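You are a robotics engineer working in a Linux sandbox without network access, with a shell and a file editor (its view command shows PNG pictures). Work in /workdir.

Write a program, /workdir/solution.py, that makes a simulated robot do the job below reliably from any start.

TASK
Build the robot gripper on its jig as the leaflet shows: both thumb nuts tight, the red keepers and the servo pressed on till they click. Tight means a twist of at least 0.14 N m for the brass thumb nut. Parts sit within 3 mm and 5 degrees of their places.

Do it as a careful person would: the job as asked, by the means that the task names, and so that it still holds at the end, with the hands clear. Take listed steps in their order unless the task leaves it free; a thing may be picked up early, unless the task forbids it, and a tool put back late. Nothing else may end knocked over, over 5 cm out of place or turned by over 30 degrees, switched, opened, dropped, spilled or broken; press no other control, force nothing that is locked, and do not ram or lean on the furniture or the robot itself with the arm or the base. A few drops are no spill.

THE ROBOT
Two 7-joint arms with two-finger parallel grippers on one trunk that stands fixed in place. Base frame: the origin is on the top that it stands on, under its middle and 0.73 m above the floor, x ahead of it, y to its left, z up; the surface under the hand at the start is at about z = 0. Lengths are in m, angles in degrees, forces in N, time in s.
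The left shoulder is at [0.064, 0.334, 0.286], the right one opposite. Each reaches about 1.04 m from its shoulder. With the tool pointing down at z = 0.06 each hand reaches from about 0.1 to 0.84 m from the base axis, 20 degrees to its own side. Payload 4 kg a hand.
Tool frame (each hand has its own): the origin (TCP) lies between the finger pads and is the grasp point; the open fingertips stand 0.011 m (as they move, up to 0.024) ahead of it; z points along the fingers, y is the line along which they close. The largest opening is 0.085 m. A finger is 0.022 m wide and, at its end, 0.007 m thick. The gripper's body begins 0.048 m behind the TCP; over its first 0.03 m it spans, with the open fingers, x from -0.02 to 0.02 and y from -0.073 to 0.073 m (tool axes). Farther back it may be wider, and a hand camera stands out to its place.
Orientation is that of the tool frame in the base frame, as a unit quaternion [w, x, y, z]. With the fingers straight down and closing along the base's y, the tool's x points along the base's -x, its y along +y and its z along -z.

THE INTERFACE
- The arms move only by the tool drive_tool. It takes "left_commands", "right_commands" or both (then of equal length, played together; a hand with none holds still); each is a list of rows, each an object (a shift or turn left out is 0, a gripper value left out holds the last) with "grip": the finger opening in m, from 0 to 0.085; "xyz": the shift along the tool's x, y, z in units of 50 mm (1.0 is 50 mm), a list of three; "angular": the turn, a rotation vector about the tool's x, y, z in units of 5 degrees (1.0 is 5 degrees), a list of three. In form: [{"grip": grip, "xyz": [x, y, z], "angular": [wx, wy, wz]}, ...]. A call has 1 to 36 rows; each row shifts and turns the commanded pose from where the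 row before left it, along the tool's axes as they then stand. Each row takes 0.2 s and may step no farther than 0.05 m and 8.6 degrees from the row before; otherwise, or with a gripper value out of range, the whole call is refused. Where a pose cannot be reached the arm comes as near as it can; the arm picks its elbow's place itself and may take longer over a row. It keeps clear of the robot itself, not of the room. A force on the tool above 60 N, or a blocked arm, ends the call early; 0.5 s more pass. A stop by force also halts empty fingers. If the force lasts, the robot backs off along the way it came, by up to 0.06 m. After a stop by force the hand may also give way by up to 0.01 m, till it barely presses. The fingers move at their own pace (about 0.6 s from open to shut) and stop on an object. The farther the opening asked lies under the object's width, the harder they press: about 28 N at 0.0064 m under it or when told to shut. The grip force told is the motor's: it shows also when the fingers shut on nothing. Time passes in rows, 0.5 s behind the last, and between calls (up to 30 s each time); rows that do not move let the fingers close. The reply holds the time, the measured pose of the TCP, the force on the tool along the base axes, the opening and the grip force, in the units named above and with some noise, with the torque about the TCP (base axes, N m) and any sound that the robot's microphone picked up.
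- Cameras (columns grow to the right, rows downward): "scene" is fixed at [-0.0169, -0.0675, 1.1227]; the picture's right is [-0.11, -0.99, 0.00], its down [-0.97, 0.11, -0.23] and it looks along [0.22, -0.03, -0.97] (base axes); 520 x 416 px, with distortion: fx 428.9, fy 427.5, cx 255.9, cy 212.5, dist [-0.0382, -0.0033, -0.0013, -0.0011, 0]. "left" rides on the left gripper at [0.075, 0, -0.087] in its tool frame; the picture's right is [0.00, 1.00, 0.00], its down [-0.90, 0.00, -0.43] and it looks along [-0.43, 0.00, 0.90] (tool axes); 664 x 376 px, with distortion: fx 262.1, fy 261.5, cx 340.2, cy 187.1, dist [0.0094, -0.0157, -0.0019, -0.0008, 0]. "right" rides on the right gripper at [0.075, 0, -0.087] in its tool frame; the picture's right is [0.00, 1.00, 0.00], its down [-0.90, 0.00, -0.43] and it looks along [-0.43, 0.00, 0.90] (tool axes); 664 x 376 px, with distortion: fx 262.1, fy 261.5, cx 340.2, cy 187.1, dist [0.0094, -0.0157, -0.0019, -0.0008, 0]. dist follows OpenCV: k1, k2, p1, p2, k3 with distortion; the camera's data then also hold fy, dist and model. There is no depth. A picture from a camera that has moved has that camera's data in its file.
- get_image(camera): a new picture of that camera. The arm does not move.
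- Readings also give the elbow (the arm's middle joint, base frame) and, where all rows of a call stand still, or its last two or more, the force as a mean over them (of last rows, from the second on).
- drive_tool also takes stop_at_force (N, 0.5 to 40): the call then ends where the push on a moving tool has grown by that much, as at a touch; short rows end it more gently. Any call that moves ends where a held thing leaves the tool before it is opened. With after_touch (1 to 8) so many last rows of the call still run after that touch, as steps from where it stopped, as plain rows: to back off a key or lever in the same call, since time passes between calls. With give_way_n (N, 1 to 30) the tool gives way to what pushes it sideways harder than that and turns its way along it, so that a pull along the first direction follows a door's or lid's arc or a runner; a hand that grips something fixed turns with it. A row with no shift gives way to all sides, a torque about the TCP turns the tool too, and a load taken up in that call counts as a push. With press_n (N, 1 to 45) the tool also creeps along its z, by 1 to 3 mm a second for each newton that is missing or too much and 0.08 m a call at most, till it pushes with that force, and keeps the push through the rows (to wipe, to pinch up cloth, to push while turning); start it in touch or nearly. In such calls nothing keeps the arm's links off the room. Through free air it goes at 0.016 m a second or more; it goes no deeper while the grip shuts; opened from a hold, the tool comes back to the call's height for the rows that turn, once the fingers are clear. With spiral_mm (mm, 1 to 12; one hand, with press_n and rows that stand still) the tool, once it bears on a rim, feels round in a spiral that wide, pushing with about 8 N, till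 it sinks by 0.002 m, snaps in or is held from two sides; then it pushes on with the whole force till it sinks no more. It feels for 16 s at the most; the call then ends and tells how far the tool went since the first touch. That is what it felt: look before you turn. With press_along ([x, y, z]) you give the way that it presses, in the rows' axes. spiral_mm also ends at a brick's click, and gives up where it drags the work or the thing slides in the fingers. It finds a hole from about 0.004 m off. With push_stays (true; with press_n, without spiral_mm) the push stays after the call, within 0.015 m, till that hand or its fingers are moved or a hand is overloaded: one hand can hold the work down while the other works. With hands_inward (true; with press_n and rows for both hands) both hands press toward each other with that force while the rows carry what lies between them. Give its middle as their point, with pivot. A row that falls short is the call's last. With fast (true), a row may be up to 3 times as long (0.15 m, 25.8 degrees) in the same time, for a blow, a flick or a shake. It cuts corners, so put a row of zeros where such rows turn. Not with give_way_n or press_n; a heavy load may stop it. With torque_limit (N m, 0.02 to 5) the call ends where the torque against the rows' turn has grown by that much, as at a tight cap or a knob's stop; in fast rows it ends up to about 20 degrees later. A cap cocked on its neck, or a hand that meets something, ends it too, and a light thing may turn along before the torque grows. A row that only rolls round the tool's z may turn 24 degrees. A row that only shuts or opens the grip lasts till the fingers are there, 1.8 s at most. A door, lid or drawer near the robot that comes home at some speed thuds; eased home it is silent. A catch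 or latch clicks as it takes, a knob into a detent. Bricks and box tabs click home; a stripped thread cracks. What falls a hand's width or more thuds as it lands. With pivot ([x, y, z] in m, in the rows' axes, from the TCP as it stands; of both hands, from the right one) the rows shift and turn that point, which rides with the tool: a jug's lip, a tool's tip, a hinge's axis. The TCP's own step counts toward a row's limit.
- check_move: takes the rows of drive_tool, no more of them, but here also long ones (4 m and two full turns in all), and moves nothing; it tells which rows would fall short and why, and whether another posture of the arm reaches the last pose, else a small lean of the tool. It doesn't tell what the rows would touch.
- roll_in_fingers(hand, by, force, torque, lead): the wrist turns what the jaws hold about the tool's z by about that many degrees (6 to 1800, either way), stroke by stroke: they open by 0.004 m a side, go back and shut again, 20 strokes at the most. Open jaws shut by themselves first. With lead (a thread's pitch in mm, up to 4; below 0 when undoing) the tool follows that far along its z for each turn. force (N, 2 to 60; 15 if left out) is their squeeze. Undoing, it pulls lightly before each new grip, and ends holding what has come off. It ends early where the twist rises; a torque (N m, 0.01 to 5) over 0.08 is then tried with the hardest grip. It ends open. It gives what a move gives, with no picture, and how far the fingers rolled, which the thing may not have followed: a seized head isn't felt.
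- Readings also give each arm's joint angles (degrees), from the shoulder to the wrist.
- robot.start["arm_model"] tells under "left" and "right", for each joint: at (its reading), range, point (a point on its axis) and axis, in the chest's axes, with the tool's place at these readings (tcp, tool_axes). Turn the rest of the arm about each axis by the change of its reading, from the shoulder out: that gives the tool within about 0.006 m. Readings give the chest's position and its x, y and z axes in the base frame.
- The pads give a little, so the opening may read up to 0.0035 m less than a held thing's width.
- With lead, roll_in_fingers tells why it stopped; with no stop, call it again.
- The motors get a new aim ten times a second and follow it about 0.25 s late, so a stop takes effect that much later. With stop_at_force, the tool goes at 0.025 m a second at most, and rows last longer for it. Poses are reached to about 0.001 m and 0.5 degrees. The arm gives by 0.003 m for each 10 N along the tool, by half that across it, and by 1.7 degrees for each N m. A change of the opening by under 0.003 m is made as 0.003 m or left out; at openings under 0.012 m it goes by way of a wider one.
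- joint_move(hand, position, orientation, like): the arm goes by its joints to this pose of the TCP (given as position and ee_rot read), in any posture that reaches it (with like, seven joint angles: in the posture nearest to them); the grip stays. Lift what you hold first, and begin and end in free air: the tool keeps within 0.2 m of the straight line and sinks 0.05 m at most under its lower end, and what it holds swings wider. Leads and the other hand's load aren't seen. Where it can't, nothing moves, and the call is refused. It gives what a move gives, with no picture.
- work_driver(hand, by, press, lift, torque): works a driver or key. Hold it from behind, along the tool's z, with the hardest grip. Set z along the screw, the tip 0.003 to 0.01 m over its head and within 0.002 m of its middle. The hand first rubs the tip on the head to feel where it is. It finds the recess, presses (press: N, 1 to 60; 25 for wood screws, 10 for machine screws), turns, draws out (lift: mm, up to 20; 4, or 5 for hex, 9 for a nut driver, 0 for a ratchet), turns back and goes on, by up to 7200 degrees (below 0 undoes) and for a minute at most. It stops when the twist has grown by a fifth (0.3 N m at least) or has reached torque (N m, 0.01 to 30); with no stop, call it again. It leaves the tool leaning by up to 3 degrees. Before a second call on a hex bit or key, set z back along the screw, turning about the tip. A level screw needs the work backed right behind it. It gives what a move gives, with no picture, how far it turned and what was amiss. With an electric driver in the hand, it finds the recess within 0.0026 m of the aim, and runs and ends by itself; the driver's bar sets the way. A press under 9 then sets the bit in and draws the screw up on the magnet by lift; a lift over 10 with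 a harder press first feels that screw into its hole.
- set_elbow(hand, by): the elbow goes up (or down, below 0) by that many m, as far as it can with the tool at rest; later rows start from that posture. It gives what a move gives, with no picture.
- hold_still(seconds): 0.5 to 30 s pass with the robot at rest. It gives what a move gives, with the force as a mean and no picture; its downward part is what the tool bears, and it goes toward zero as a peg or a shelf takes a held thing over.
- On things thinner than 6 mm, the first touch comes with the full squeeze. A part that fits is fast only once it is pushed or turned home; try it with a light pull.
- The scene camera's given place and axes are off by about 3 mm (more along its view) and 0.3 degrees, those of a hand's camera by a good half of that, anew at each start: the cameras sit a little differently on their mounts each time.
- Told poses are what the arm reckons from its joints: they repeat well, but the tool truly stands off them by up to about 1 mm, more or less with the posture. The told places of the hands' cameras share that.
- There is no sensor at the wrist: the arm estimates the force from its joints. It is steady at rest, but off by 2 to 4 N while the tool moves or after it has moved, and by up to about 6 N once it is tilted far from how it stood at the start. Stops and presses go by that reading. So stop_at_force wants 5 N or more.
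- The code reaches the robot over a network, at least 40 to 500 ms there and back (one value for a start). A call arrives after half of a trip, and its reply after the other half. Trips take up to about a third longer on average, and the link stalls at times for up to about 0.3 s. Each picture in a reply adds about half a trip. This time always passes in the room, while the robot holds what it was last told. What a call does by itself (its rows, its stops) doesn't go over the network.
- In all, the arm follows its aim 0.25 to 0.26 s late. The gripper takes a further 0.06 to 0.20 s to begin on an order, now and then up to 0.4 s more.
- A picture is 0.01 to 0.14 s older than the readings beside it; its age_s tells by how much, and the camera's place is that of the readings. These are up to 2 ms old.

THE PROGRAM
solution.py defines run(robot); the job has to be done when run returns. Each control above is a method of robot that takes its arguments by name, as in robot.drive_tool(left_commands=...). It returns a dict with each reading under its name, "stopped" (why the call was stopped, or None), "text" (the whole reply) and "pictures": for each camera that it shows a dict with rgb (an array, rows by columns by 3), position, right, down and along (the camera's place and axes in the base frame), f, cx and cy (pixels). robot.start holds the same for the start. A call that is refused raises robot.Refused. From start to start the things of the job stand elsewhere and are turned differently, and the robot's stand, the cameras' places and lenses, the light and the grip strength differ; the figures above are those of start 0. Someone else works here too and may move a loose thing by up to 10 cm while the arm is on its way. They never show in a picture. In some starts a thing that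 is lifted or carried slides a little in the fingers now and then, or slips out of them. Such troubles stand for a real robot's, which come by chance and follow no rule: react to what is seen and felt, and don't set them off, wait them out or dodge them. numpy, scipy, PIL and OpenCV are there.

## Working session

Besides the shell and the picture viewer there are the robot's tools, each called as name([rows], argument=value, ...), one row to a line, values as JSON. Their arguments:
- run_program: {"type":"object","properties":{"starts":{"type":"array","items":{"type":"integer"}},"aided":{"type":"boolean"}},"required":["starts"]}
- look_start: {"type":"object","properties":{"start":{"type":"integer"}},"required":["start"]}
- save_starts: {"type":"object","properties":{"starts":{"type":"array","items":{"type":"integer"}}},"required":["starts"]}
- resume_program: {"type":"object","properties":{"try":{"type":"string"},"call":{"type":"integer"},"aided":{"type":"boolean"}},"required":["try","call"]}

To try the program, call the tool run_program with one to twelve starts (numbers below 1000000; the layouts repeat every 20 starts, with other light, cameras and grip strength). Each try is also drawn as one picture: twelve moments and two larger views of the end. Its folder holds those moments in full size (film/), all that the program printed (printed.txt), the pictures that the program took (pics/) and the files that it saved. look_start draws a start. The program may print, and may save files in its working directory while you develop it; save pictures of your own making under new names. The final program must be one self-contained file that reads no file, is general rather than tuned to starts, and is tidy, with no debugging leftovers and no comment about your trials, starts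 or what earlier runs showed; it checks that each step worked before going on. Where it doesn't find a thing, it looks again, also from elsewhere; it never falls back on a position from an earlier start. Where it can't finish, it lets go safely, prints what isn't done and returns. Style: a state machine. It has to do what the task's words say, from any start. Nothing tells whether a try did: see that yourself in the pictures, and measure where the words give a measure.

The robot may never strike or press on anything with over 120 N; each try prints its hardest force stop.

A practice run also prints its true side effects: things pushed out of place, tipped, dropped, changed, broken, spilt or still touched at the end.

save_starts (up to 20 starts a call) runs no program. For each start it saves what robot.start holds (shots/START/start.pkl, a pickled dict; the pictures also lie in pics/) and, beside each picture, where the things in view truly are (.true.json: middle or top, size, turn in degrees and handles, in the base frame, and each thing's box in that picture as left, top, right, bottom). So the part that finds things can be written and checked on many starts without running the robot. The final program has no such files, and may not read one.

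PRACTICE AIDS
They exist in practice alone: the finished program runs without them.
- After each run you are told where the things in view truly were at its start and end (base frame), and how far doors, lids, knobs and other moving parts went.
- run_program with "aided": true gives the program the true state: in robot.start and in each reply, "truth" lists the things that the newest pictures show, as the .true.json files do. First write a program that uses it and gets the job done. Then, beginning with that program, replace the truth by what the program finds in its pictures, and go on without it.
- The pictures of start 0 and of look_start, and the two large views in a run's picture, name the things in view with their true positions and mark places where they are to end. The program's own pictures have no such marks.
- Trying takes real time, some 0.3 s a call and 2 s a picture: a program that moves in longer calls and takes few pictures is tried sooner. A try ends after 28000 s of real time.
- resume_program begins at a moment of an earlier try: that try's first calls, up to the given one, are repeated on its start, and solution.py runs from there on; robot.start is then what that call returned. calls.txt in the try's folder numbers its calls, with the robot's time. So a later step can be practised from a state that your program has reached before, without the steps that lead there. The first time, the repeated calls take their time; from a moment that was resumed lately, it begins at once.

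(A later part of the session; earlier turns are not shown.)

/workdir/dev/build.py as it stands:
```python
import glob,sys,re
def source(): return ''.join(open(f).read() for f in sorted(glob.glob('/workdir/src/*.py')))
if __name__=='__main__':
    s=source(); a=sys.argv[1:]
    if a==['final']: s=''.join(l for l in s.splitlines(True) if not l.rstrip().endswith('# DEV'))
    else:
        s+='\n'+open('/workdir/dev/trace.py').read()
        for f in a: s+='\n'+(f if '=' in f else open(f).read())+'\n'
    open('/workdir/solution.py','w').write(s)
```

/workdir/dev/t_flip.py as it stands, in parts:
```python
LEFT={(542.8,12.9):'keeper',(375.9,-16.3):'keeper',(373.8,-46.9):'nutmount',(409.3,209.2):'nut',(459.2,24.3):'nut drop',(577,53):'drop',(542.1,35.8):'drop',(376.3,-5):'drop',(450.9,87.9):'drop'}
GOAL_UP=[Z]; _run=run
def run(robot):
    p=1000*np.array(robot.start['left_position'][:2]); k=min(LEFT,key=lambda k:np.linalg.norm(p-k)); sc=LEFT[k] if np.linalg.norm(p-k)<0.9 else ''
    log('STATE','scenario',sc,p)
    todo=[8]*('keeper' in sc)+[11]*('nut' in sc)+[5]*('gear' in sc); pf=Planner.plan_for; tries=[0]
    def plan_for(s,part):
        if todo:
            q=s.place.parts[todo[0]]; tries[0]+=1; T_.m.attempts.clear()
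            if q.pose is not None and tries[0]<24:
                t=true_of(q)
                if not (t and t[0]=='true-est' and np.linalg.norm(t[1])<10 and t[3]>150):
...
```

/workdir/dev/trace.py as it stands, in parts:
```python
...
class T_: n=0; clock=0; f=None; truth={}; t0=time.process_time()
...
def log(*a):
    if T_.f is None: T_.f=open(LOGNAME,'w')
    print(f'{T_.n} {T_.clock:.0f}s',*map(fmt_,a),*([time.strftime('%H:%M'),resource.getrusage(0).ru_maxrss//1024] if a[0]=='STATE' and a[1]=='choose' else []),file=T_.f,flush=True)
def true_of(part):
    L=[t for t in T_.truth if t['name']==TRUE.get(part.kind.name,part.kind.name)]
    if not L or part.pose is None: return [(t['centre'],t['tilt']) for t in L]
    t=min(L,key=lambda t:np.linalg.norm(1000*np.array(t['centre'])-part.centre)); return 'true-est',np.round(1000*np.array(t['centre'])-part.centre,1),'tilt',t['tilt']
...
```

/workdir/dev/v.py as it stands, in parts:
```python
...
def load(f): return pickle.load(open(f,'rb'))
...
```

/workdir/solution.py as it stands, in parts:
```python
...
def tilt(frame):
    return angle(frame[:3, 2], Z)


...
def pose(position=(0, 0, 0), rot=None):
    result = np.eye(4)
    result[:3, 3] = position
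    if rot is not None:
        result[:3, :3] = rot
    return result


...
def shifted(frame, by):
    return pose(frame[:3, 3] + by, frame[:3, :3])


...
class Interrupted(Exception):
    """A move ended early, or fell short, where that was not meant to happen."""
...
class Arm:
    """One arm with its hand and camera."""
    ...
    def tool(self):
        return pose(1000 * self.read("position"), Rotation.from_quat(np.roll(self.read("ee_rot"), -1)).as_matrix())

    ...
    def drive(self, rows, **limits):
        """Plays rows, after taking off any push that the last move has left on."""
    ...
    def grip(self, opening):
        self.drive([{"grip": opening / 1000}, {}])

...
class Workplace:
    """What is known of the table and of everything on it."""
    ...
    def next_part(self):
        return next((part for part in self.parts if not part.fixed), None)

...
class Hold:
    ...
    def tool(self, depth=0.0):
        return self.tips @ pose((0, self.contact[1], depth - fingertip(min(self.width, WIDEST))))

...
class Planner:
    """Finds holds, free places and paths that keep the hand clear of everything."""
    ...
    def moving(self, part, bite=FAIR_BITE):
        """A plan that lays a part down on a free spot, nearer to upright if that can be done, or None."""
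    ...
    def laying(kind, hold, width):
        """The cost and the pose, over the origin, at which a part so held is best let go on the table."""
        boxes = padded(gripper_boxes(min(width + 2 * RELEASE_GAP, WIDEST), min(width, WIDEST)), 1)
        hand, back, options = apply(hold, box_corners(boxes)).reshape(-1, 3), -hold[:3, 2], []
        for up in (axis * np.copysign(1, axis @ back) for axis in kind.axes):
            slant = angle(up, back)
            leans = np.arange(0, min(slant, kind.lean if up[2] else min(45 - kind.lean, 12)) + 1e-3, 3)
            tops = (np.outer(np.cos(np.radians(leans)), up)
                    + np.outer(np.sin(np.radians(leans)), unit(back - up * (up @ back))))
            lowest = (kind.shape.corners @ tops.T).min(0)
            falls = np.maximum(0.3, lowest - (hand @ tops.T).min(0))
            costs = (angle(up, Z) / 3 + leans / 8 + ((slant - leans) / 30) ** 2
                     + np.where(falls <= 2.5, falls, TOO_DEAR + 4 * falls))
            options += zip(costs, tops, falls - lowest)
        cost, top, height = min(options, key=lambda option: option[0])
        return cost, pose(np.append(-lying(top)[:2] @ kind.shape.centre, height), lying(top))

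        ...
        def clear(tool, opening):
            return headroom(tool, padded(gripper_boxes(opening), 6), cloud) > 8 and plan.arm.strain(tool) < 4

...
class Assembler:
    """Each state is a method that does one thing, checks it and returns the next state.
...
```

```bash
cd /workdir; ls shots | tr '\n' ' '; python3 - <<'E'
import pickle,numpy as np
K={}
for s in (1,2,4,5,7,12,16,18,6,10,11,15):
    d=pickle.load(open(f'/workdir/shots/{s}/start.pkl','rb')); K[s]=tuple(np.round(1000*np.array(d['left_position'][:2]),1).tolist())
print(K)
nut=(1,5,12)
open('/workdir/dev/t_drop.py','w').write('LEFT='+repr({v:('nutmount' if s in nut else 'drop') for s,v in K.items()})+'''
GOAL_UP=[Z]; _run=run; _keyed=keyed; FOOL=[False]
def keyed(kind,fit,top=None):
    if kind.round and top is not None and top[2]<-.5: FOOL[0]=False
    return _keyed(kind,fit,Z if FOOL[0] and kind.round and top is None else top)
def run(robot):
    p=1000*np.array(robot.start['left_position'][:2]); k=min(LEFT,key=lambda k:np.linalg.norm(p-k)); sc=LEFT[k]
    log('STATE','scenario',sc,p); Assembler.MOST_SECONDS=1550
    def tighten(m):
        part=m.place.next_part(); part.fixed=True; part.pose=shifted(part.pose,5.5*Z); part.seat=shifted(part.seat,5.5*Z); log('NUT ON',true_of(part)); return m.choose
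    Assembler.tighten=tighten
    if sc=='nutmount':
        Workplace.next_part=lambda s:next((s.parts[i] for i in (0,7,10,11) if not s.parts[i].fixed),None)
        pf=Planner.plan_for; tries=[0]
        def plan_for(s,part):
            if part.kind.round and tries[0]<20:
                tries[0]+=1; T_.m.attempts.clear(); t=true_of(part)
                if not (t and t[0]=='true-est' and np.linalg.norm(t[1])<10 and t[3]>150):
                    GOAL_UP[0]=-Z; part.tried=True; pl=s.moving(part)
                    if pl: return pl
                else:
                    log('FLIPPED',part.kind.name,tilt(part.pose)); part.tried=False; FOOL[0]=True; tries[0]=99
                    if part.pose[2,2]<0: part.pose=part.pose@part.kind.reversal
            GOAL_UP[0]=Z; return pf(s,part)
        Planner.plan_for=plan_for
    else:
        mv=Arm.move; n=[0]; rng=np.random.default_rng()
        def move(s,*path,step=49,opening=None):
            m=T_.m
            if step==25 and n[0]<7 and rng.random()<0.27 and len(path)>2:
                rows=s.rows(path,step); i=rng.integers(0,max(1,len(rows)-3)); rows[i]['grip']=min(85,s.opening+6)/1000
                n[0]+=1; s.drive(rows[:i+4]); log('TESTDROP',m.load.kind.name,s.tool[:3,3]); s.grip(0); raise Interrupted('test drop')
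            mv(s,*path,step=step,opening=opening)
        Arm.move=move
    _run(robot)
def print(*a,**k):
    import builtins
    if k or 'Trouble' not in str(a[0]): builtins.print(*a,**k)
''')
E
python3 dev/build.py dev/t_drop.py; sed -i 's|angle(up, Z) / 3|angle(up, GOAL_UP[0]) / 3|' solution.py; grep -c GOAL_UP solution.py; python3 -c "import solution"
```

```text
0 1 10 11 12 13 14 15 16 17 18 19 2 3 4 5 6 7 8 9 {1: (375.9, 20.0), 2: (537.3, -81.0), 4: (452.2, 83.5), 5: (543.6, -1.2), 7: (538.1, -72.2), 12: (541.9, 44.2), 16: (543.4, -4.7), 18: (375.5, -14.1), 6: (478.6, 257.0), 10: (458.2, 42.2), 11: (536.1, 87.2), 15: (451.3, 88.0)}
4
```

run_program(starts=[1,5,12,2,4,7,16,18,6,10,11,15], aided=true)

```text
start 1: the program ran to its end; ended at 592 s after 327 calls; force stops 0; side effects: none; picture: runs/022_start1/film.png
truly, at the start (base frame, m): white palm plate middle [0.184, 0.379, 0.03], turned 174.0 degrees; yellow-dot gripper finger middle [0.293, 0.414, 0.025], turned 174.0 degrees; yellow gear arm middle [0.147, -0.455, 0.008], turned -53.0 degrees; orange link middle [0.232, -0.323, 0.009], turned -87.0 degrees; blue-dot gripper finger middle [0.269, 0.067, 0.026], turned -170.0 degrees; blue gear arm middle [0.315, -0.231, 0.017], turned -125.0 degrees; orange link middle [0.305, -0.336, 0.009], turned -86.0 degrees; aluminium wrist stub middle [0.365, -0.103, 0.012], turned 52.0 degrees; white cover plate middle [0.325, 0.265, 0.02], turned 180.0 degrees; red pin keeper middle [0.236, -0.404, 0.009], turned 2.0 degrees; red pin keeper middle [0.291, -0.425, 0.011], turned -90.0 degrees; brass thumb nut middle [0.26, -0.107, 0.015], turned -62.0 degrees; brass thumb nut middle [0.442, 0.058, 0.007], turned 138.0 degrees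; black servo middle [0.363, -0.408, 0.023], turned 44.0 degrees; leaflet middle [0.575, -0.027, 0.133], turned -89.0 degrees
truly, at the end (base frame, m): white palm plate middle [0.27, 0.01, 0.029], turned 180.0 degrees; yellow-dot gripper finger middle [0.293, 0.414, 0.025], turned 174.0 degrees; yellow gear arm middle [0.147, -0.455, 0.008], turned -53.0 degrees; orange link middle [0.232, -0.323, 0.009], turned -87.0 degrees; blue gear arm middle [0.315, -0.231, 0.017], turned -125.0 degrees; orange link middle [0.305, -0.336, 0.009], turned -86.0 degrees; aluminium wrist stub middle [0.27, 0.074, 0.025], turned -180.0 degrees; white cover plate middle [0.274, 0.01, 0.037], turned 180.0 degrees; red pin keeper middle [0.236, -0.404, 0.009], turned 2.0 degrees; red pin keeper middle [0.291, -0.425, 0.011], turned -90.0 degrees; brass thumb nut middle [0.27, 0.07, 0.051], turned 77.0 degrees; brass thumb nut middle [0.442, 0.058, 0.007], turned 138.0 degrees; black servo middle [0.363, -0.408, 0.023], turned 44.0 degrees
Not done: blue-dot finger, yellow-dot finger, orange link, orange link, blue gear arm, yellow gear arm, red keeper, red keeper, thumb nut, servo

start 5: the program ran to its end; ended at 685 s after 363 calls; force stops 0; side effects: none; picture: runs/022_start5/film.png
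truly, at the start (base frame, m): white palm plate middle [0.269, 0.324, 0.033], turned 47.0 degrees; yellow-dot gripper finger middle [0.405, 0.329, 0.023], turned 12.0 degrees; yellow gear arm middle [0.36, -0.45, 0.008], turned 174.0 degrees; orange link middle [0.382, -0.333, 0.009], turned -108.0 degrees; blue-dot gripper finger middle [0.354, 0.152, 0.023], turned 179.0 degrees; blue gear arm middle [0.361, -0.183, 0.017], turned -129.0 degrees; orange link middle [0.29, -0.295, 0.01], turned -98.0 degrees; aluminium wrist stub middle [0.439, 0.204, 0.011], turned 40.0 degrees; white cover plate middle [0.227, 0.201, 0.014], turned 96.0 degrees; red pin keeper middle [0.27, -0.375, 0.017], turned 0.0 degrees; red pin keeper middle [0.333, -0.359, 0.009], turned 3.0 degrees; brass thumb nut middle [0.176, -0.053, 0.007], turned -26.0 degrees; brass thumb nut middle [0.178, -0.392, 0.007], turned -165.0 degrees; black servo middle [0.344, -0.003, 0.027], turned 68.0 degrees; leaflet middle [0.619, 0.056, 0.133], turned -89.0 degrees
truly, at the end (base frame, m): white palm plate middle [0.32, 0.06, 0.029], turned 180.0 degrees; yellow-dot gripper finger middle [0.405, 0.329, 0.023], turned 12.0 degrees; yellow gear arm middle [0.36, -0.45, 0.008], turned 174.0 degrees; orange link middle [0.382, -0.333, 0.009], turned -108.0 degrees; blue-dot gripper finger middle [0.549, 0.439, 0.015], turned -180.0 degrees; blue gear arm middle [0.361, -0.183, 0.017], turned -129.0 degrees; orange link middle [0.29, -0.295, 0.01], turned -98.0 degrees; aluminium wrist stub middle [0.32, 0.123, 0.025], turned -180.0 degrees; white cover plate middle [0.323, 0.059, 0.037], turned -180.0 degrees; red pin keeper middle [0.27, -0.375, 0.017], turned 0.0 degrees; red pin keeper middle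 [0.333, -0.359, 0.009], turned 3.0 degrees; brass thumb nut middle [0.32, 0.12, 0.051], turned 110.0 degrees; brass thumb nut middle [0.178, -0.392, 0.007], turned -165.0 degrees; black servo middle [0.548, -0.322, 0.019], turned 75.0 degrees
Not done: blue-dot finger, yellow-dot finger, orange link, orange link, blue gear arm, yellow gear arm, red keeper, red keeper, thumb nut, servo

start 12: the program ran to its end; ended at 564 s after 322 calls; force stops 0; side effects: none; picture: runs/022_start12/film.png
truly, at the start (base frame, m): yellow gear arm middle [0.266, 0.064, 0.016], turned 20.0 degrees; orange link middle [0.261, -0.309, 0.009], turned -99.0 degrees; blue-dot gripper finger middle [0.376, 0.03, 0.023], turned 120.0 degrees; blue gear arm middle [0.365, -0.232, 0.017], turned -125.0 degrees; orange link middle [0.37, -0.327, 0.009], turned -97.0 degrees; aluminium wrist stub middle [0.436, 0.504, 0.01], turned -113.0 degrees; white cover plate middle [0.454, 0.349, 0.015], turned 70.0 degrees; red pin keeper middle [0.32, -0.35, 0.017], turned -3.0 degrees; red pin keeper middle [0.36, -0.406, 0.009], turned -9.0 degrees; brass thumb nut middle [0.536, -0.283, 0.007], turned -143.0 degrees; brass thumb nut middle [0.372, -0.069, 0.015], turned -18.0 degrees; black servo middle [0.449, -0.435, 0.023], turned -76.0 degrees; leaflet middle [0.625, -0.014, 0.133], turned -91.0 degrees
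truly, at the end (base frame, m): white palm plate middle [0.32, 0.01, 0.029], turned 180.0 degrees; yellow gear arm middle [0.56, 0.377, 0.008], turned 20.0 degrees; orange link middle [0.261, -0.309, 0.009], turned -99.0 degrees; blue-dot gripper finger middle [0.573, -0.387, 0.015], turned 120.0 degrees; blue gear arm middle [0.365, -0.232, 0.017], turned -125.0 degrees; orange link middle [0.37, -0.327, 0.009], turned -97.0 degrees; aluminium wrist stub middle [0.321, 0.074, 0.025], turned 180.0 degrees; white cover plate middle [0.324, 0.01, 0.037], turned 180.0 degrees; red pin keeper middle [0.32, -0.35, 0.017], turned -3.0 degrees; red pin keeper middle [0.36, -0.406, 0.009], turned -9.0 degrees; brass thumb nut middle [0.32, 0.07, 0.051], turned -180.0 degrees; brass thumb nut middle [0.372, -0.069, 0.015], turned -18.0 degrees; black servo middle [0.449, -0.435, 0.023], turned -76.0 degrees
Not done: blue-dot finger, yellow-dot finger, orange link, orange link, blue gear arm, yellow gear arm, red keeper, red keeper, thumb nut, servo

start 2: the program ran to its end; ended at 1215 s after 709 calls; force stops 0; side effects: none; picture: runs/022_start2/film.png
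truly, at the start (base frame, m): white palm plate middle [0.318, 0.11, 0.034], turned 46.0 degrees; yellow-dot gripper finger middle [0.52, 0.303, 0.015], turned 12.0 degrees; yellow gear arm middle [0.183, -0.042, 0.008], turned -13.0 degrees; orange link middle [0.282, -0.315, 0.009], turned -92.0 degrees; blue-dot gripper finger middle [0.515, 0.387, 0.021], turned -86.0 degrees; blue gear arm middle [0.365, -0.256, 0.017], turned -109.0 degrees; orange link middle [0.341, -0.344, 0.01], turned -91.0 degrees; aluminium wrist stub middle [0.349, 0.467, 0.011], turned 130.0 degrees; white cover plate middle [0.474, 0.053, 0.008], turned 5.0 degrees; red pin keeper middle [0.27, -0.425, 0.017], turned 0.0 degrees; red pin keeper middle [0.32, -0.425, 0.017], turned 0.0 degrees; brass thumb nut middle [0.371, -0.369, 0.011], turned -32.0 degrees; brass thumb nut middle [0.411, -0.048, 0.007], turned 54.0 degrees; black servo middle [0.462, -0.077, 0.019], turned 121.0 degrees; leaflet middle [0.624, 0.0, 0.133], turned -90.0 degrees
truly, at the end (base frame, m): white palm plate middle [0.32, 0.01, 0.029], turned -180.0 degrees; yellow-dot gripper finger middle [0.361, -0.081, 0.023], turned 165.0 degrees; yellow gear arm middle [0.35, -0.022, 0.028], turned -180.0 degrees; orange link middle [0.291, -0.054, 0.025], turned 35.0 degrees; blue-dot gripper finger middle [0.279, -0.081, 0.023], turned -166.0 degrees; blue gear arm middle [0.29, -0.021, 0.025], turned 180.0 degrees; orange link middle [0.348, -0.054, 0.025], turned -35.0 degrees; aluminium wrist stub middle [0.319, 0.073, 0.025], turned -180.0 degrees; white cover plate middle [0.323, 0.01, 0.037], turned -180.0 degrees; red pin keeper middle [0.268, -0.053, 0.034], turned 15.0 degrees; red pin keeper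 middle [0.372, -0.054, 0.034], turned 165.0 degrees; brass thumb nut middle [0.32, 0.024, 0.051], turned -60.0 degrees; brass thumb nut middle [0.32, 0.07, 0.051], turned 84.0 degrees; black servo middle [0.326, -0.012, 0.054], turned -180.0 degrees
The gripper is built.

start 4: the program ran to its end; ended at 1581 s after 912 calls; force stops 0; side effects: none; picture: runs/022_start4/film.png
truly, at the start (base frame, m): white palm plate middle [0.232, 0.302, 0.03], turned -45.0 degrees; yellow-dot gripper finger middle [0.335, 0.282, 0.019], turned 176.0 degrees; yellow gear arm middle [0.544, -0.252, 0.008], turned 165.0 degrees; orange link middle [0.363, -0.308, 0.009], turned -106.0 degrees; blue-dot gripper finger middle [0.271, 0.453, 0.027], turned 131.0 degrees; blue gear arm middle [0.361, -0.19, 0.017], turned -122.0 degrees; orange link middle [0.432, -0.294, 0.009], turned -60.0 degrees; aluminium wrist stub middle [0.431, 0.284, 0.016], turned -152.0 degrees; white cover plate middle [0.218, 0.08, 0.013], turned 165.0 degrees; red pin keeper middle [0.304, -0.281, 0.009], turned 1.0 degrees; red pin keeper middle [0.282, -0.372, 0.012], turned 0.0 degrees; brass thumb nut middle [0.181, -0.029, 0.007], turned -10.0 degrees; brass thumb nut middle [0.364, -0.059, 0.015], turned 19.0 degrees; black servo middle [0.35, -0.012, 0.027], turned -21.0 degrees; leaflet middle [0.612, 0.173, 0.133], turned -89.0 degrees
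truly, at the end (base frame, m): white palm plate middle [0.32, 0.06, 0.029], turned 180.0 degrees; yellow-dot gripper finger middle [0.361, -0.032, 0.023], turned 166.0 degrees; yellow gear arm middle [0.35, 0.027, 0.028], turned 180.0 degrees; orange link middle [0.349, -0.004, 0.025], turned -35.0 degrees; blue-dot gripper finger middle [0.279, -0.031, 0.023], turned -166.0 degrees; blue gear arm middle [0.289, 0.029, 0.025], turned -180.0 degrees; orange link middle [0.291, -0.004, 0.025], turned 35.0 degrees; aluminium wrist stub middle [0.321, 0.124, 0.025], turned 0.0 degrees; white cover plate middle [0.323, 0.06, 0.037], turned 180.0 degrees; red pin keeper middle [0.372, -0.004, 0.034], turned -14.0 degrees; red pin keeper middle [0.268, -0.003, 0.034], turned -166.0 degrees; brass thumb nut middle [0.32, 0.12, 0.051], turned -111.0 degrees; brass thumb nut middle [0.32, 0.074, 0.051], turned 61.0 degrees; black servo middle [0.583, -0.177, 0.024], turned 90.0 degrees
Not done: servo

start 7: the program ran to its end; ended at 1435 s after 816 calls; force stops 0; side effects: none; picture: runs/022_start7/film.png
truly, at the start (base frame, m): white palm plate middle [0.208, 0.378, 0.023], turned -171.0 degrees; yellow-dot gripper finger middle [0.446, 0.392, 0.027], turned -15.0 degrees; yellow gear arm middle [0.443, -0.353, 0.017], turned 117.0 degrees; orange link middle [0.283, -0.35, 0.009], turned -93.0 degrees; blue-dot gripper finger middle [0.545, 0.337, 0.015], turned -141.0 degrees; blue gear arm middle [0.361, -0.235, 0.017], turned -127.0 degrees; orange link middle [0.343, -0.339, 0.01], turned -78.0 degrees; aluminium wrist stub middle [0.244, 0.114, 0.013], turned -105.0 degrees; white cover plate middle [0.359, 0.313, 0.02], turned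 -8.0 degrees; red pin keeper middle [0.27, -0.425, 0.017], turned 0.0 degrees; red pin keeper middle [0.359, -0.42, 0.009], turned -17.0 degrees; brass thumb nut middle [0.462, -0.194, 0.011], turned 9.0 degrees; black servo middle [0.454, -0.236, 0.023], turned -4.0 degrees; leaflet middle [0.613, -0.045, 0.133], turned -86.0 degrees
truly, at the end (base frame, m): white palm plate middle [0.32, 0.01, 0.029], turned -180.0 degrees; yellow-dot gripper finger middle [0.361, -0.082, 0.023], turned 166.0 degrees; yellow gear arm middle [0.35, -0.022, 0.028], turned 180.0 degrees; orange link middle [0.291, -0.054, 0.025], turned -145.0 degrees; blue-dot gripper finger middle [0.279, -0.081, 0.023], turned -166.0 degrees; blue gear arm middle [0.29, -0.022, 0.025], turned 180.0 degrees; orange link middle [0.349, -0.054, 0.025], turned -35.0 degrees; aluminium wrist stub middle [0.32, 0.074, 0.025], turned -180.0 degrees; white cover plate middle [0.323, 0.01, 0.037], turned -180.0 degrees; red pin keeper middle [0.268, -0.054, 0.034], turned 14.0 degrees; red pin keeper middle [0.372, -0.054, 0.034], turned -14.0 degrees; brass thumb nut middle [0.32, 0.024, 0.051], turned 35.0 degrees; black servo middle [0.326, -0.012, 0.054], turned -180.0 degrees
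The gripper is built.

start 16: the program ran to its end; ended at 1295 s after 687 calls; force stops 0; side effects: none; picture: runs/022_start16/film.png
truly, at the start (base frame, m): white palm plate middle [0.331, 0.369, 0.033], turned -162.0 degrees; yellow-dot gripper finger middle [0.403, 0.536, 0.017], turned -151.0 degrees; yellow gear arm middle [0.532, -0.222, 0.008], turned -42.0 degrees; orange link middle [0.258, -0.279, 0.009], turned -89.0 degrees; blue-dot gripper finger middle [0.437, 0.229, 0.019], turned -77.0 degrees; blue gear arm middle [0.358, -0.173, 0.017], turned -121.0 degrees; orange link middle [0.404, -0.266, 0.009], turned -95.0 degrees; aluminium wrist stub middle [0.208, -0.086, 0.01], turned -23.0 degrees; white cover plate middle [0.34, 0.127, 0.016], turned 95.0 degrees; red pin keeper middle [0.27, -0.375, 0.017], turned 0.0 degrees; red pin keeper middle [0.358, -0.354, 0.009], turned 4.0 degrees; brass thumb nut middle [0.484, 0.003, 0.007], turned 125.0 degrees; brass thumb nut middle [0.451, -0.203, 0.011], turned 89.0 degrees; black servo middle [0.226, -0.196, 0.013], turned 80.0 degrees; leaflet middle [0.617, 0.116, 0.133], turned -91.0 degrees
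truly, at the end (base frame, m): white palm plate middle [0.32, 0.06, 0.029], turned 180.0 degrees; yellow-dot gripper finger middle [0.361, -0.031, 0.023], turned 166.0 degrees; yellow gear arm middle [0.35, 0.027, 0.028], turned -179.0 degrees; orange link middle [0.349, -0.004, 0.025], turned 146.0 degrees; blue-dot gripper finger middle [0.279, -0.031, 0.023], turned -166.0 degrees; blue gear arm middle [0.29, 0.028, 0.025], turned 180.0 degrees; orange link middle [0.291, -0.004, 0.025], turned -145.0 degrees; aluminium wrist stub middle [0.32, 0.123, 0.025], turned 179.0 degrees; white cover plate middle [0.323, 0.059, 0.037], turned 180.0 degrees; red pin keeper middle [0.372, -0.003, 0.034], turned 166.0 degrees; red pin keeper middle [0.268, -0.004, 0.034], turned 14.0 degrees; brass thumb nut middle [0.32, 0.12, 0.051], turned 169.0 degrees; brass thumb nut middle [0.32, 0.074, 0.051], turned 107.0 degrees; black servo middle [0.325, 0.037, 0.054], turned 180.0 degrees
The gripper is built.

start 18: the program ran to its end; ended at 1617 s after 585 calls; force stops 0; side effects: none; picture: runs/022_start18/film.png
truly, at the start (base frame, m): white palm plate middle [0.227, 0.254, 0.03], turned -104.0 degrees; yellow-dot gripper finger middle [0.28, 0.443, 0.016], turned 64.0 degrees; yellow gear arm middle [0.198, 0.085, 0.008], turned -41.0 degrees; orange link middle [0.285, -0.399, 0.009], turned -85.0 degrees; blue-dot gripper finger middle [0.531, 0.346, 0.015], turned -36.0 degrees; blue gear arm middle [0.37, -0.272, 0.017], turned -125.0 degrees; orange link middle [0.305, -0.299, 0.009], turned -93.0 degrees; aluminium wrist stub middle [0.408, -0.002, 0.011], turned 3.0 degrees; white cover plate middle [0.381, 0.236, 0.02],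 turned 166.0 degrees; red pin keeper middle [0.27, -0.475, 0.017], turned 0.0 degrees; red pin keeper middle [0.32, -0.475, 0.017], turned 0.0 degrees; brass thumb nut middle [0.388, -0.429, 0.014], turned -41.0 degrees; brass thumb nut middle [0.437, -0.467, 0.011], turned -81.0 degrees; black servo middle [0.121, -0.176, 0.019], turned 135.0 degrees; leaflet middle [0.611, -0.031, 0.133], turned -91.0 degrees
truly, at the end (base frame, m): white palm plate middle [0.32, -0.04, 0.029], turned 180.0 degrees; yellow-dot gripper finger middle [0.361, -0.131, 0.023], turned 166.0 degrees; yellow gear arm middle [0.349, -0.072, 0.028], turned -180.0 degrees; orange link middle [0.291, -0.104, 0.025], turned 36.0 degrees; blue-dot gripper finger middle [0.279, -0.131, 0.023], turned -166.0 degrees; blue gear arm middle [0.29, -0.071, 0.025], turned -180.0 degrees; orange link middle [0.348, -0.104, 0.025], turned -35.0 degrees; aluminium wrist stub middle [0.425, -0.027, 0.012], turned -93.0 degrees; white cover plate middle [0.402, 0.5, 0.008], turned 135.0 degrees; red pin keeper middle [0.27, -0.475, 0.017], turned 0.0 degrees; red pin keeper middle [0.32, -0.475, 0.017], turned 0.0 degrees; brass thumb nut middle [0.388, -0.429, 0.014], turned -41.0 degrees; brass thumb nut middle [0.437, -0.467, 0.011], turned -81.0 degrees; black servo middle [0.121, -0.176, 0.019], turned 135.0 degrees
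Not done: wrist stub, red keeper, red keeper, cover plate, thumb nut, thumb nut, servo

start 6: the program ran to its end; ended at 1502 s after 869 calls; force stops 0; side effects: none; picture: runs/022_start6/film.png
truly, at the start (base frame, m): white palm plate middle [0.232, 0.167, 0.028], turned 84.0 degrees; yellow-dot gripper finger middle [0.246, 0.63, 0.015], turned -96.0 degrees; yellow gear arm middle [0.341, 0.258, 0.019], turned 140.0 degrees; orange link middle [0.283, -0.169, 0.009], turned -95.0 degrees; blue-dot gripper finger middle [0.21, 0.364, 0.015], turned 16.0 degrees; blue gear arm middle [0.363, -0.087, 0.017], turned -124.0 degrees; orange link middle [0.441, -0.09, 0.009], turned -59.0 degrees; aluminium wrist stub middle [0.351, 0.114, 0.018], turned 165.0 degrees; white cover plate middle [0.417, 0.577, 0.012], turned 80.0 degrees; red pin keeper middle [0.37, -0.185, 0.009], turned 13.0 degrees; red pin keeper middle [0.418, -0.166, 0.009], turned 11.0 degrees; brass thumb nut middle [0.322, 0.018, 0.015], turned -83.0 degrees; brass thumb nut middle [0.481, 0.187, 0.007], turned 71.0 degrees; black servo middle [0.152, -0.215, 0.019], turned -43.0 degrees; leaflet middle [0.622, 0.162, 0.133], turned -90.0 degrees
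truly, at the end (base frame, m): white palm plate middle [0.32, 0.16, 0.029], turned -180.0 degrees; yellow-dot gripper finger middle [0.361, 0.069, 0.023], turned 166.0 degrees; yellow gear arm middle [0.35, 0.128, 0.028], turned 179.0 degrees; orange link middle [0.349, 0.096, 0.025], turned 144.0 degrees; blue-dot gripper finger middle [0.279, 0.069, 0.023], turned -166.0 degrees; blue gear arm middle [0.29, 0.129, 0.025], turned 180.0 degrees; orange link middle [0.292, 0.096, 0.025], turned -145.0 degrees; aluminium wrist stub middle [0.32, 0.225, 0.025], turned 180.0 degrees; white cover plate middle [0.324, 0.16, 0.037], turned -180.0 degrees; red pin keeper middle [0.268, 0.097, 0.034], turned -167.0 degrees; red pin keeper middle [0.372, 0.096, 0.034], turned -14.0 degrees; brass thumb nut middle [0.32, 0.22, 0.051], turned -112.0 degrees; brass thumb nut middle [0.32, 0.174, 0.051], turned 68.0 degrees; black servo middle [0.327, 0.139, 0.054], turned -180.0 degrees
The gripper is built.

start 10: the program ran to its end; ended at 1493 s after 864 calls; force stops 0; side effects: none; picture: runs/022_start10/film.png
truly, at the start (base frame, m): white palm plate middle [0.247, 0.468, 0.033], turned 78.0 degrees; yellow-dot gripper finger middle [0.26, 0.326, 0.014], turned 10.0 degrees; yellow gear arm middle [0.34, -0.19, 0.016], turned -54.0 degrees; orange link middle [0.24, -0.204, 0.01], turned -86.0 degrees; blue-dot gripper finger middle [0.483, 0.49, 0.017], turned 97.0 degrees; blue gear arm middle [0.31, -0.073, 0.017], turned -129.0 degrees; orange link middle [0.282, -0.193, 0.009], turned -91.0 degrees; aluminium wrist stub middle [0.283, 0.159, 0.018], turned 109.0 degrees; white cover plate middle [0.207, 0.25, 0.017], turned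 96.0 degrees; red pin keeper middle [0.22, -0.275, 0.017], turned 0.0 degrees; red pin keeper middle [0.27, -0.275, 0.017], turned 0.0 degrees; brass thumb nut middle [0.48, -0.139, 0.007], turned -121.0 degrees; brass thumb nut middle [0.212, -0.32, 0.007], turned 23.0 degrees; leaflet middle [0.58, 0.149, 0.133], turned -91.0 degrees
truly, at the end (base frame, m): white palm plate middle [0.27, 0.16, 0.029], turned -180.0 degrees; yellow-dot gripper finger middle [0.311, 0.068, 0.023], turned 166.0 degrees; yellow gear arm middle [0.3, 0.128, 0.028], turned 180.0 degrees; orange link middle [0.299, 0.096, 0.025], turned 144.0 degrees; blue-dot gripper finger middle [0.229, 0.068, 0.023], turned -166.0 degrees; blue gear arm middle [0.24, 0.128, 0.025], turned 180.0 degrees; orange link middle [0.241, 0.096, 0.025], turned 35.0 degrees; aluminium wrist stub middle [0.27, 0.224, 0.025], turned -180.0 degrees; white cover plate middle [0.274, 0.16, 0.037], turned 180.0 degrees; red pin keeper middle [0.322, 0.096, 0.034], turned -15.0 degrees; red pin keeper middle [0.218, 0.096, 0.034], turned 14.0 degrees; brass thumb nut middle [0.27, 0.174, 0.051], turned -90.0 degrees; brass thumb nut middle [0.27, 0.22, 0.051], turned 54.0 degrees; black servo middle [0.276, 0.138, 0.054], turned 180.0 degrees
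The gripper is built.

start 11: the program ran to its end; ended at 1358 s after 752 calls; force stops 1, the hardest at 60 N; side effects: none; picture: runs/022_start11/film.png
truly, at the start (base frame, m): white palm plate middle [0.399, 0.233, 0.029], turned 89.0 degrees; yellow-dot gripper finger middle [0.305, 0.572, 0.018], turned -167.0 degrees; yellow gear arm middle [0.338, 0.133, 0.016], turned -138.0 degrees; orange link middle [0.377, -0.253, 0.009], turned -119.0 degrees; blue-dot gripper finger middle [0.469, 0.431, 0.019], turned 58.0 degrees; blue gear arm middle [0.365, -0.132, 0.017], turned -125.0 degrees; orange link middle [0.32, -0.245, 0.017], turned -90.0 degrees; aluminium wrist stub middle [0.154, 0.281, 0.01], turned -163.0 degrees; white cover plate middle [0.481, 0.1, 0.008], turned 2.0 degrees; red pin keeper middle [0.27, -0.325, 0.017], turned 0.0 degrees; red pin keeper middle [0.32, -0.325, 0.017], turned 0.0 degrees; brass thumb nut middle [0.515, -0.216, 0.007], turned 128.0 degrees; brass thumb nut middle [0.517, -0.168, 0.007], turned 60.0 degrees; black servo middle [0.306, 0.014, 0.027], turned 36.0 degrees; leaflet middle [0.624, 0.1, 0.133], turned -90.0 degrees
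truly, at the end (base frame, m): white palm plate middle [0.32, 0.11, 0.029], turned -180.0 degrees; yellow-dot gripper finger middle [0.36, 0.019, 0.023], turned 165.0 degrees; yellow gear arm middle [0.35, 0.078, 0.028], turned 179.0 degrees; orange link middle [0.349, 0.046, 0.025], turned -35.0 degrees; blue-dot gripper finger middle [0.279, 0.019, 0.023], turned -166.0 degrees; blue gear arm middle [0.29, 0.079, 0.025], turned 179.0 degrees; orange link middle [0.292, 0.046, 0.025], turned 34.0 degrees; aluminium wrist stub middle [0.321, 0.174, 0.025], turned -180.0 degrees; white cover plate middle [0.324, 0.11, 0.037], turned -180.0 degrees; red pin keeper middle [0.372, 0.046, 0.034], turned -15.0 degrees; red pin keeper middle [0.268, 0.047, 0.034], turned 14.0 degrees; brass thumb nut middle [0.32, 0.124, 0.051], turned 179.0 degrees; brass thumb nut middle [0.32, 0.17, 0.051], turned 1.0 degrees; black servo middle [0.327, 0.088, 0.054], turned -180.0 degrees
The gripper is built.

start 15: the program ran to its end; ended at 1570 s after 773 calls; force stops 0; side effects: none; picture: runs/022_start15/film.png
truly, at the start (base frame, m): white palm plate middle [0.278, 0.393, 0.033], turned -95.0 degrees; yellow-dot gripper finger middle [0.316, 0.123, 0.023], turned -127.0 degrees; yellow gear arm middle [0.236, -0.094, 0.014], turned -169.0 degrees; orange link middle [0.283, -0.253, 0.009], turned -90.0 degrees; blue-dot gripper finger middle [0.398, 0.476, 0.025], turned -73.0 degrees; blue gear arm middle [0.362, -0.13, 0.017], turned -139.0 degrees; orange link middle [0.379, -0.242, 0.009], turned -119.0 degrees; aluminium wrist stub middle [0.41, 0.266, 0.01], turned -94.0 degrees; white cover plate middle [0.237, 0.484, 0.017], turned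 92.0 degrees; red pin keeper middle [0.27, -0.325, 0.017], turned 0.0 degrees; red pin keeper middle [0.352, -0.32, 0.009], turned -3.0 degrees; brass thumb nut middle [0.229, -0.014, 0.007], turned 136.0 degrees; brass thumb nut middle [0.426, -0.252, 0.011], turned -78.0 degrees; black servo middle [0.179, -0.352, 0.019], turned -81.0 degrees; leaflet middle [0.62, 0.05, 0.133], turned -87.0 degrees
truly, at the end (base frame, m): white palm plate middle [0.32, 0.11, 0.029], turned -180.0 degrees; yellow-dot gripper finger middle [0.361, 0.019, 0.023], turned 166.0 degrees; yellow gear arm middle [0.35, 0.078, 0.028], turned -180.0 degrees; orange link middle [0.292, 0.046, 0.025], turned -146.0 degrees; blue-dot gripper finger middle [0.279, 0.019, 0.023], turned -166.0 degrees; blue gear arm middle [0.29, 0.078, 0.025], turned 179.0 degrees; orange link middle [0.349, 0.046, 0.025], turned -35.0 degrees; aluminium wrist stub middle [0.321, 0.173, 0.025], turned 179.0 degrees; white cover plate middle [0.324, 0.11, 0.037], turned 180.0 degrees; red pin keeper middle [0.268, 0.047, 0.034], turned -166.0 degrees; red pin keeper middle [0.372, 0.047, 0.034], turned 166.0 degrees; brass thumb nut middle [0.32, 0.17, 0.051], turned 124.0 degrees; brass thumb nut middle [0.32, 0.124, 0.051], turned 26.0 degrees; black servo middle [0.303, -0.503, 0.02], turned 127.0 degrees
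Not done: servo
```

```bash
cd /workdir; python3 dev/build.py final; cmp solution.py /tmp/solution_021.py; for s in 1 5 12; do echo == $s; grep "FLIPPED\|short thumb\|NUT ON\|MISS\|TROUBLE" runs/022_start$s/log.txt | cut -c1-130; done; for s in 4 18 15 11; do echo == $s; grep "TESTDROP\|NO PLAN\|MISS\|GRASP FAILED\|TROUBLE\|STATE survey" runs/022_start$s/log.txt | grep -v "test drop" | cut -c1-150 | tail -26; done
```

```text
== 1
174 327s TROUBLE stopped in row 4 (left hand): the held thing left the tool; the commanded pose is now the measured one
206 382s TROUBLE there is no place to look from
228 429s FLIPPED thumb nut 180.00
246 457s short thumb nut 10.84 [ 0.11  0.32 10.84] 0.40 [-2.1  0.4  0.1]
247 462s MISS
318 581s short thumb nut 4.63 [-0.76 -0.28  4.64] 0.35 [-1.   0.3  0. ]
323 585s NUT ON (true-est [-0.3  0.1  1. ] tilt 0)
== 5
264 504s FLIPPED thumb nut 180.00
282 530s short thumb nut 11.99 [ 0.28  0.28 11.99] 0.15 [0.  0.  0.3]
283 535s MISS
311 594s TROUBLE there is no place to look from
354 672s short thumb nut 5.37 [-0.21  0.15  5.37] 0.32 [-0.2 -0.6  0.2]
359 677s NUT ON (true-est [-0.3  0.9  1. ] tilt 0)
== 12
243 449s FLIPPED thumb nut 164.21
285 518s TROUBLE stopped in row 5 (right hand): the held thing left the tool; the commanded pose is now the measured one
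313 552s short thumb nut 4.66 [-0.81 -0.31  4.65] 0.19 [ 0.2 -1.3 -0.2]
318 557s NUT ON (true-est [-0.   0.7  1. ] tilt 0)
== 4
0 0s STATE survey
61 131s TROUBLE stopped in row 11 (right hand): the held thing left the tool; the commanded pose is now the measured one
87 201s TESTDROP palm plate [245.8 590.   92.5]
113 238s TESTDROP palm plate [322.2  60.   62.5]
138 265s TESTDROP palm plate [324.2  60.7  52.7]
143 272s TESTDROP palm plate [402.6  39.5  62.5]
220 405s TESTDROP thumb nut [ 524.9 -275.1   66.6]
391 663s TESTDROP wrist stub [377.6 164.   95.7]
416 690s TROUBLE stopped in row 4 (left hand): the held thing left the tool; the commanded pose is now the measured one
439 714s TROUBLE stopped in row 6 (left hand): the held thing left the tool; the commanded pose is now the measured one
462 739s TESTDROP wrist stub [444.3 106.  115.8]
489 774s TROUBLE stopped in row 4 (left hand): the held thing left the tool; the commanded pose is now the measured one
519 863s GRASP FAILED (1.36 0.32)
616 1072s TROUBLE stopped in row 23 (right hand): the held thing left the tool; the commanded pose is now the measured one
716 1229s TROUBLE stopped in row 6 (right hand): the held thing left the tool; the commanded pose is now the measured one
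782 1330s TROUBLE the arm finds no way there
832 1447s GRASP FAILED (2.25 0.26)
846 1467s TROUBLE stopped in row 8 (right hand): the held thing left the tool; the commanded pose is now the measured one
== 18
347 670s NO PLAN wrist stub
356 680s NO PLAN wrist stub
365 716s NO PLAN wrist stub
374 753s NO PLAN wrist stub
383 789s NO PLAN wrist stub
392 825s NO PLAN wrist stub
401 861s NO PLAN wrist stub
410 897s NO PLAN wrist stub
419 933s NO PLAN wrist stub
428 969s NO PLAN wrist stub
437 1005s NO PLAN wrist stub
446 1041s NO PLAN wrist stub
455 1077s NO PLAN wrist stub
464 1113s NO PLAN wrist stub
473 1149s NO PLAN wrist stub
482 1185s NO PLAN wrist stub
491 1221s NO PLAN wrist stub
500 1257s NO PLAN wrist stub
509 1293s NO PLAN wrist stub
518 1329s NO PLAN wrist stub
527 1365s NO PLAN wrist stub
536 1401s NO PLAN wrist stub
545 1437s NO PLAN wrist stub
554 1473s NO PLAN wrist stub
563 1509s NO PLAN wrist stub
572 1545s NO PLAN wrist stub
== 15
5 15s STATE survey
70 170s TESTDROP yellow-dot finger [564.1 429.9  95.6]
95 205s TESTDROP palm plate [342.5 286.2  95.5]
143 273s TESTDROP blue-dot finger [407.8 346.7  94.9]
283 505s TESTDROP blue gear arm [ 356.7 -104.1   94.8]
352 602s GRASP FAILED (0.55 0.37)
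401 695s TESTDROP red keeper [266.   47.5  79.8]
581 1007s TESTDROP thumb nut [302.9 106.7  94.6]
602 1091s GRASP FAILED (3.12 0.36)
618 1192s GRASP FAILED (4.47 0.09)
632 1270s GRASP FAILED (0.60 0.47)
720 1480s TESTDROP thumb nut [425.8 -78.9 114.5]
767 1564s TROUBLE stopped in row 11 (right hand): the held thing left the tool; the commanded pose is now the measured one
== 11
5 19s STATE survey
140 296s TESTDROP blue-dot finger [477.3 380.7  93.5]
188 366s TESTDROP yellow-dot finger [428.4 124.5  63.1]
213 398s TROUBLE stopped in row 13 (left hand): the held thing left the tool; the commanded pose is now the measured one
240 439s TESTDROP yellow-dot finger [364.7  17.7  51.8]
290 509s TESTDROP orange link [334.3 -70.6  79. ]
389 662s TESTDROP yellow gear arm [414.  168.4  79.1]
411 702s GRASP FAILED (0.43 0.25)
421 723s GRASP FAILED (8.32 0.59)
442 783s GRASP FAILED (8.63 0.69)
464 832s TESTDROP yellow gear arm [411.2 223.7 114.5]
537 954s TESTDROP wrist stub [319.6 156.7 114.8]
```

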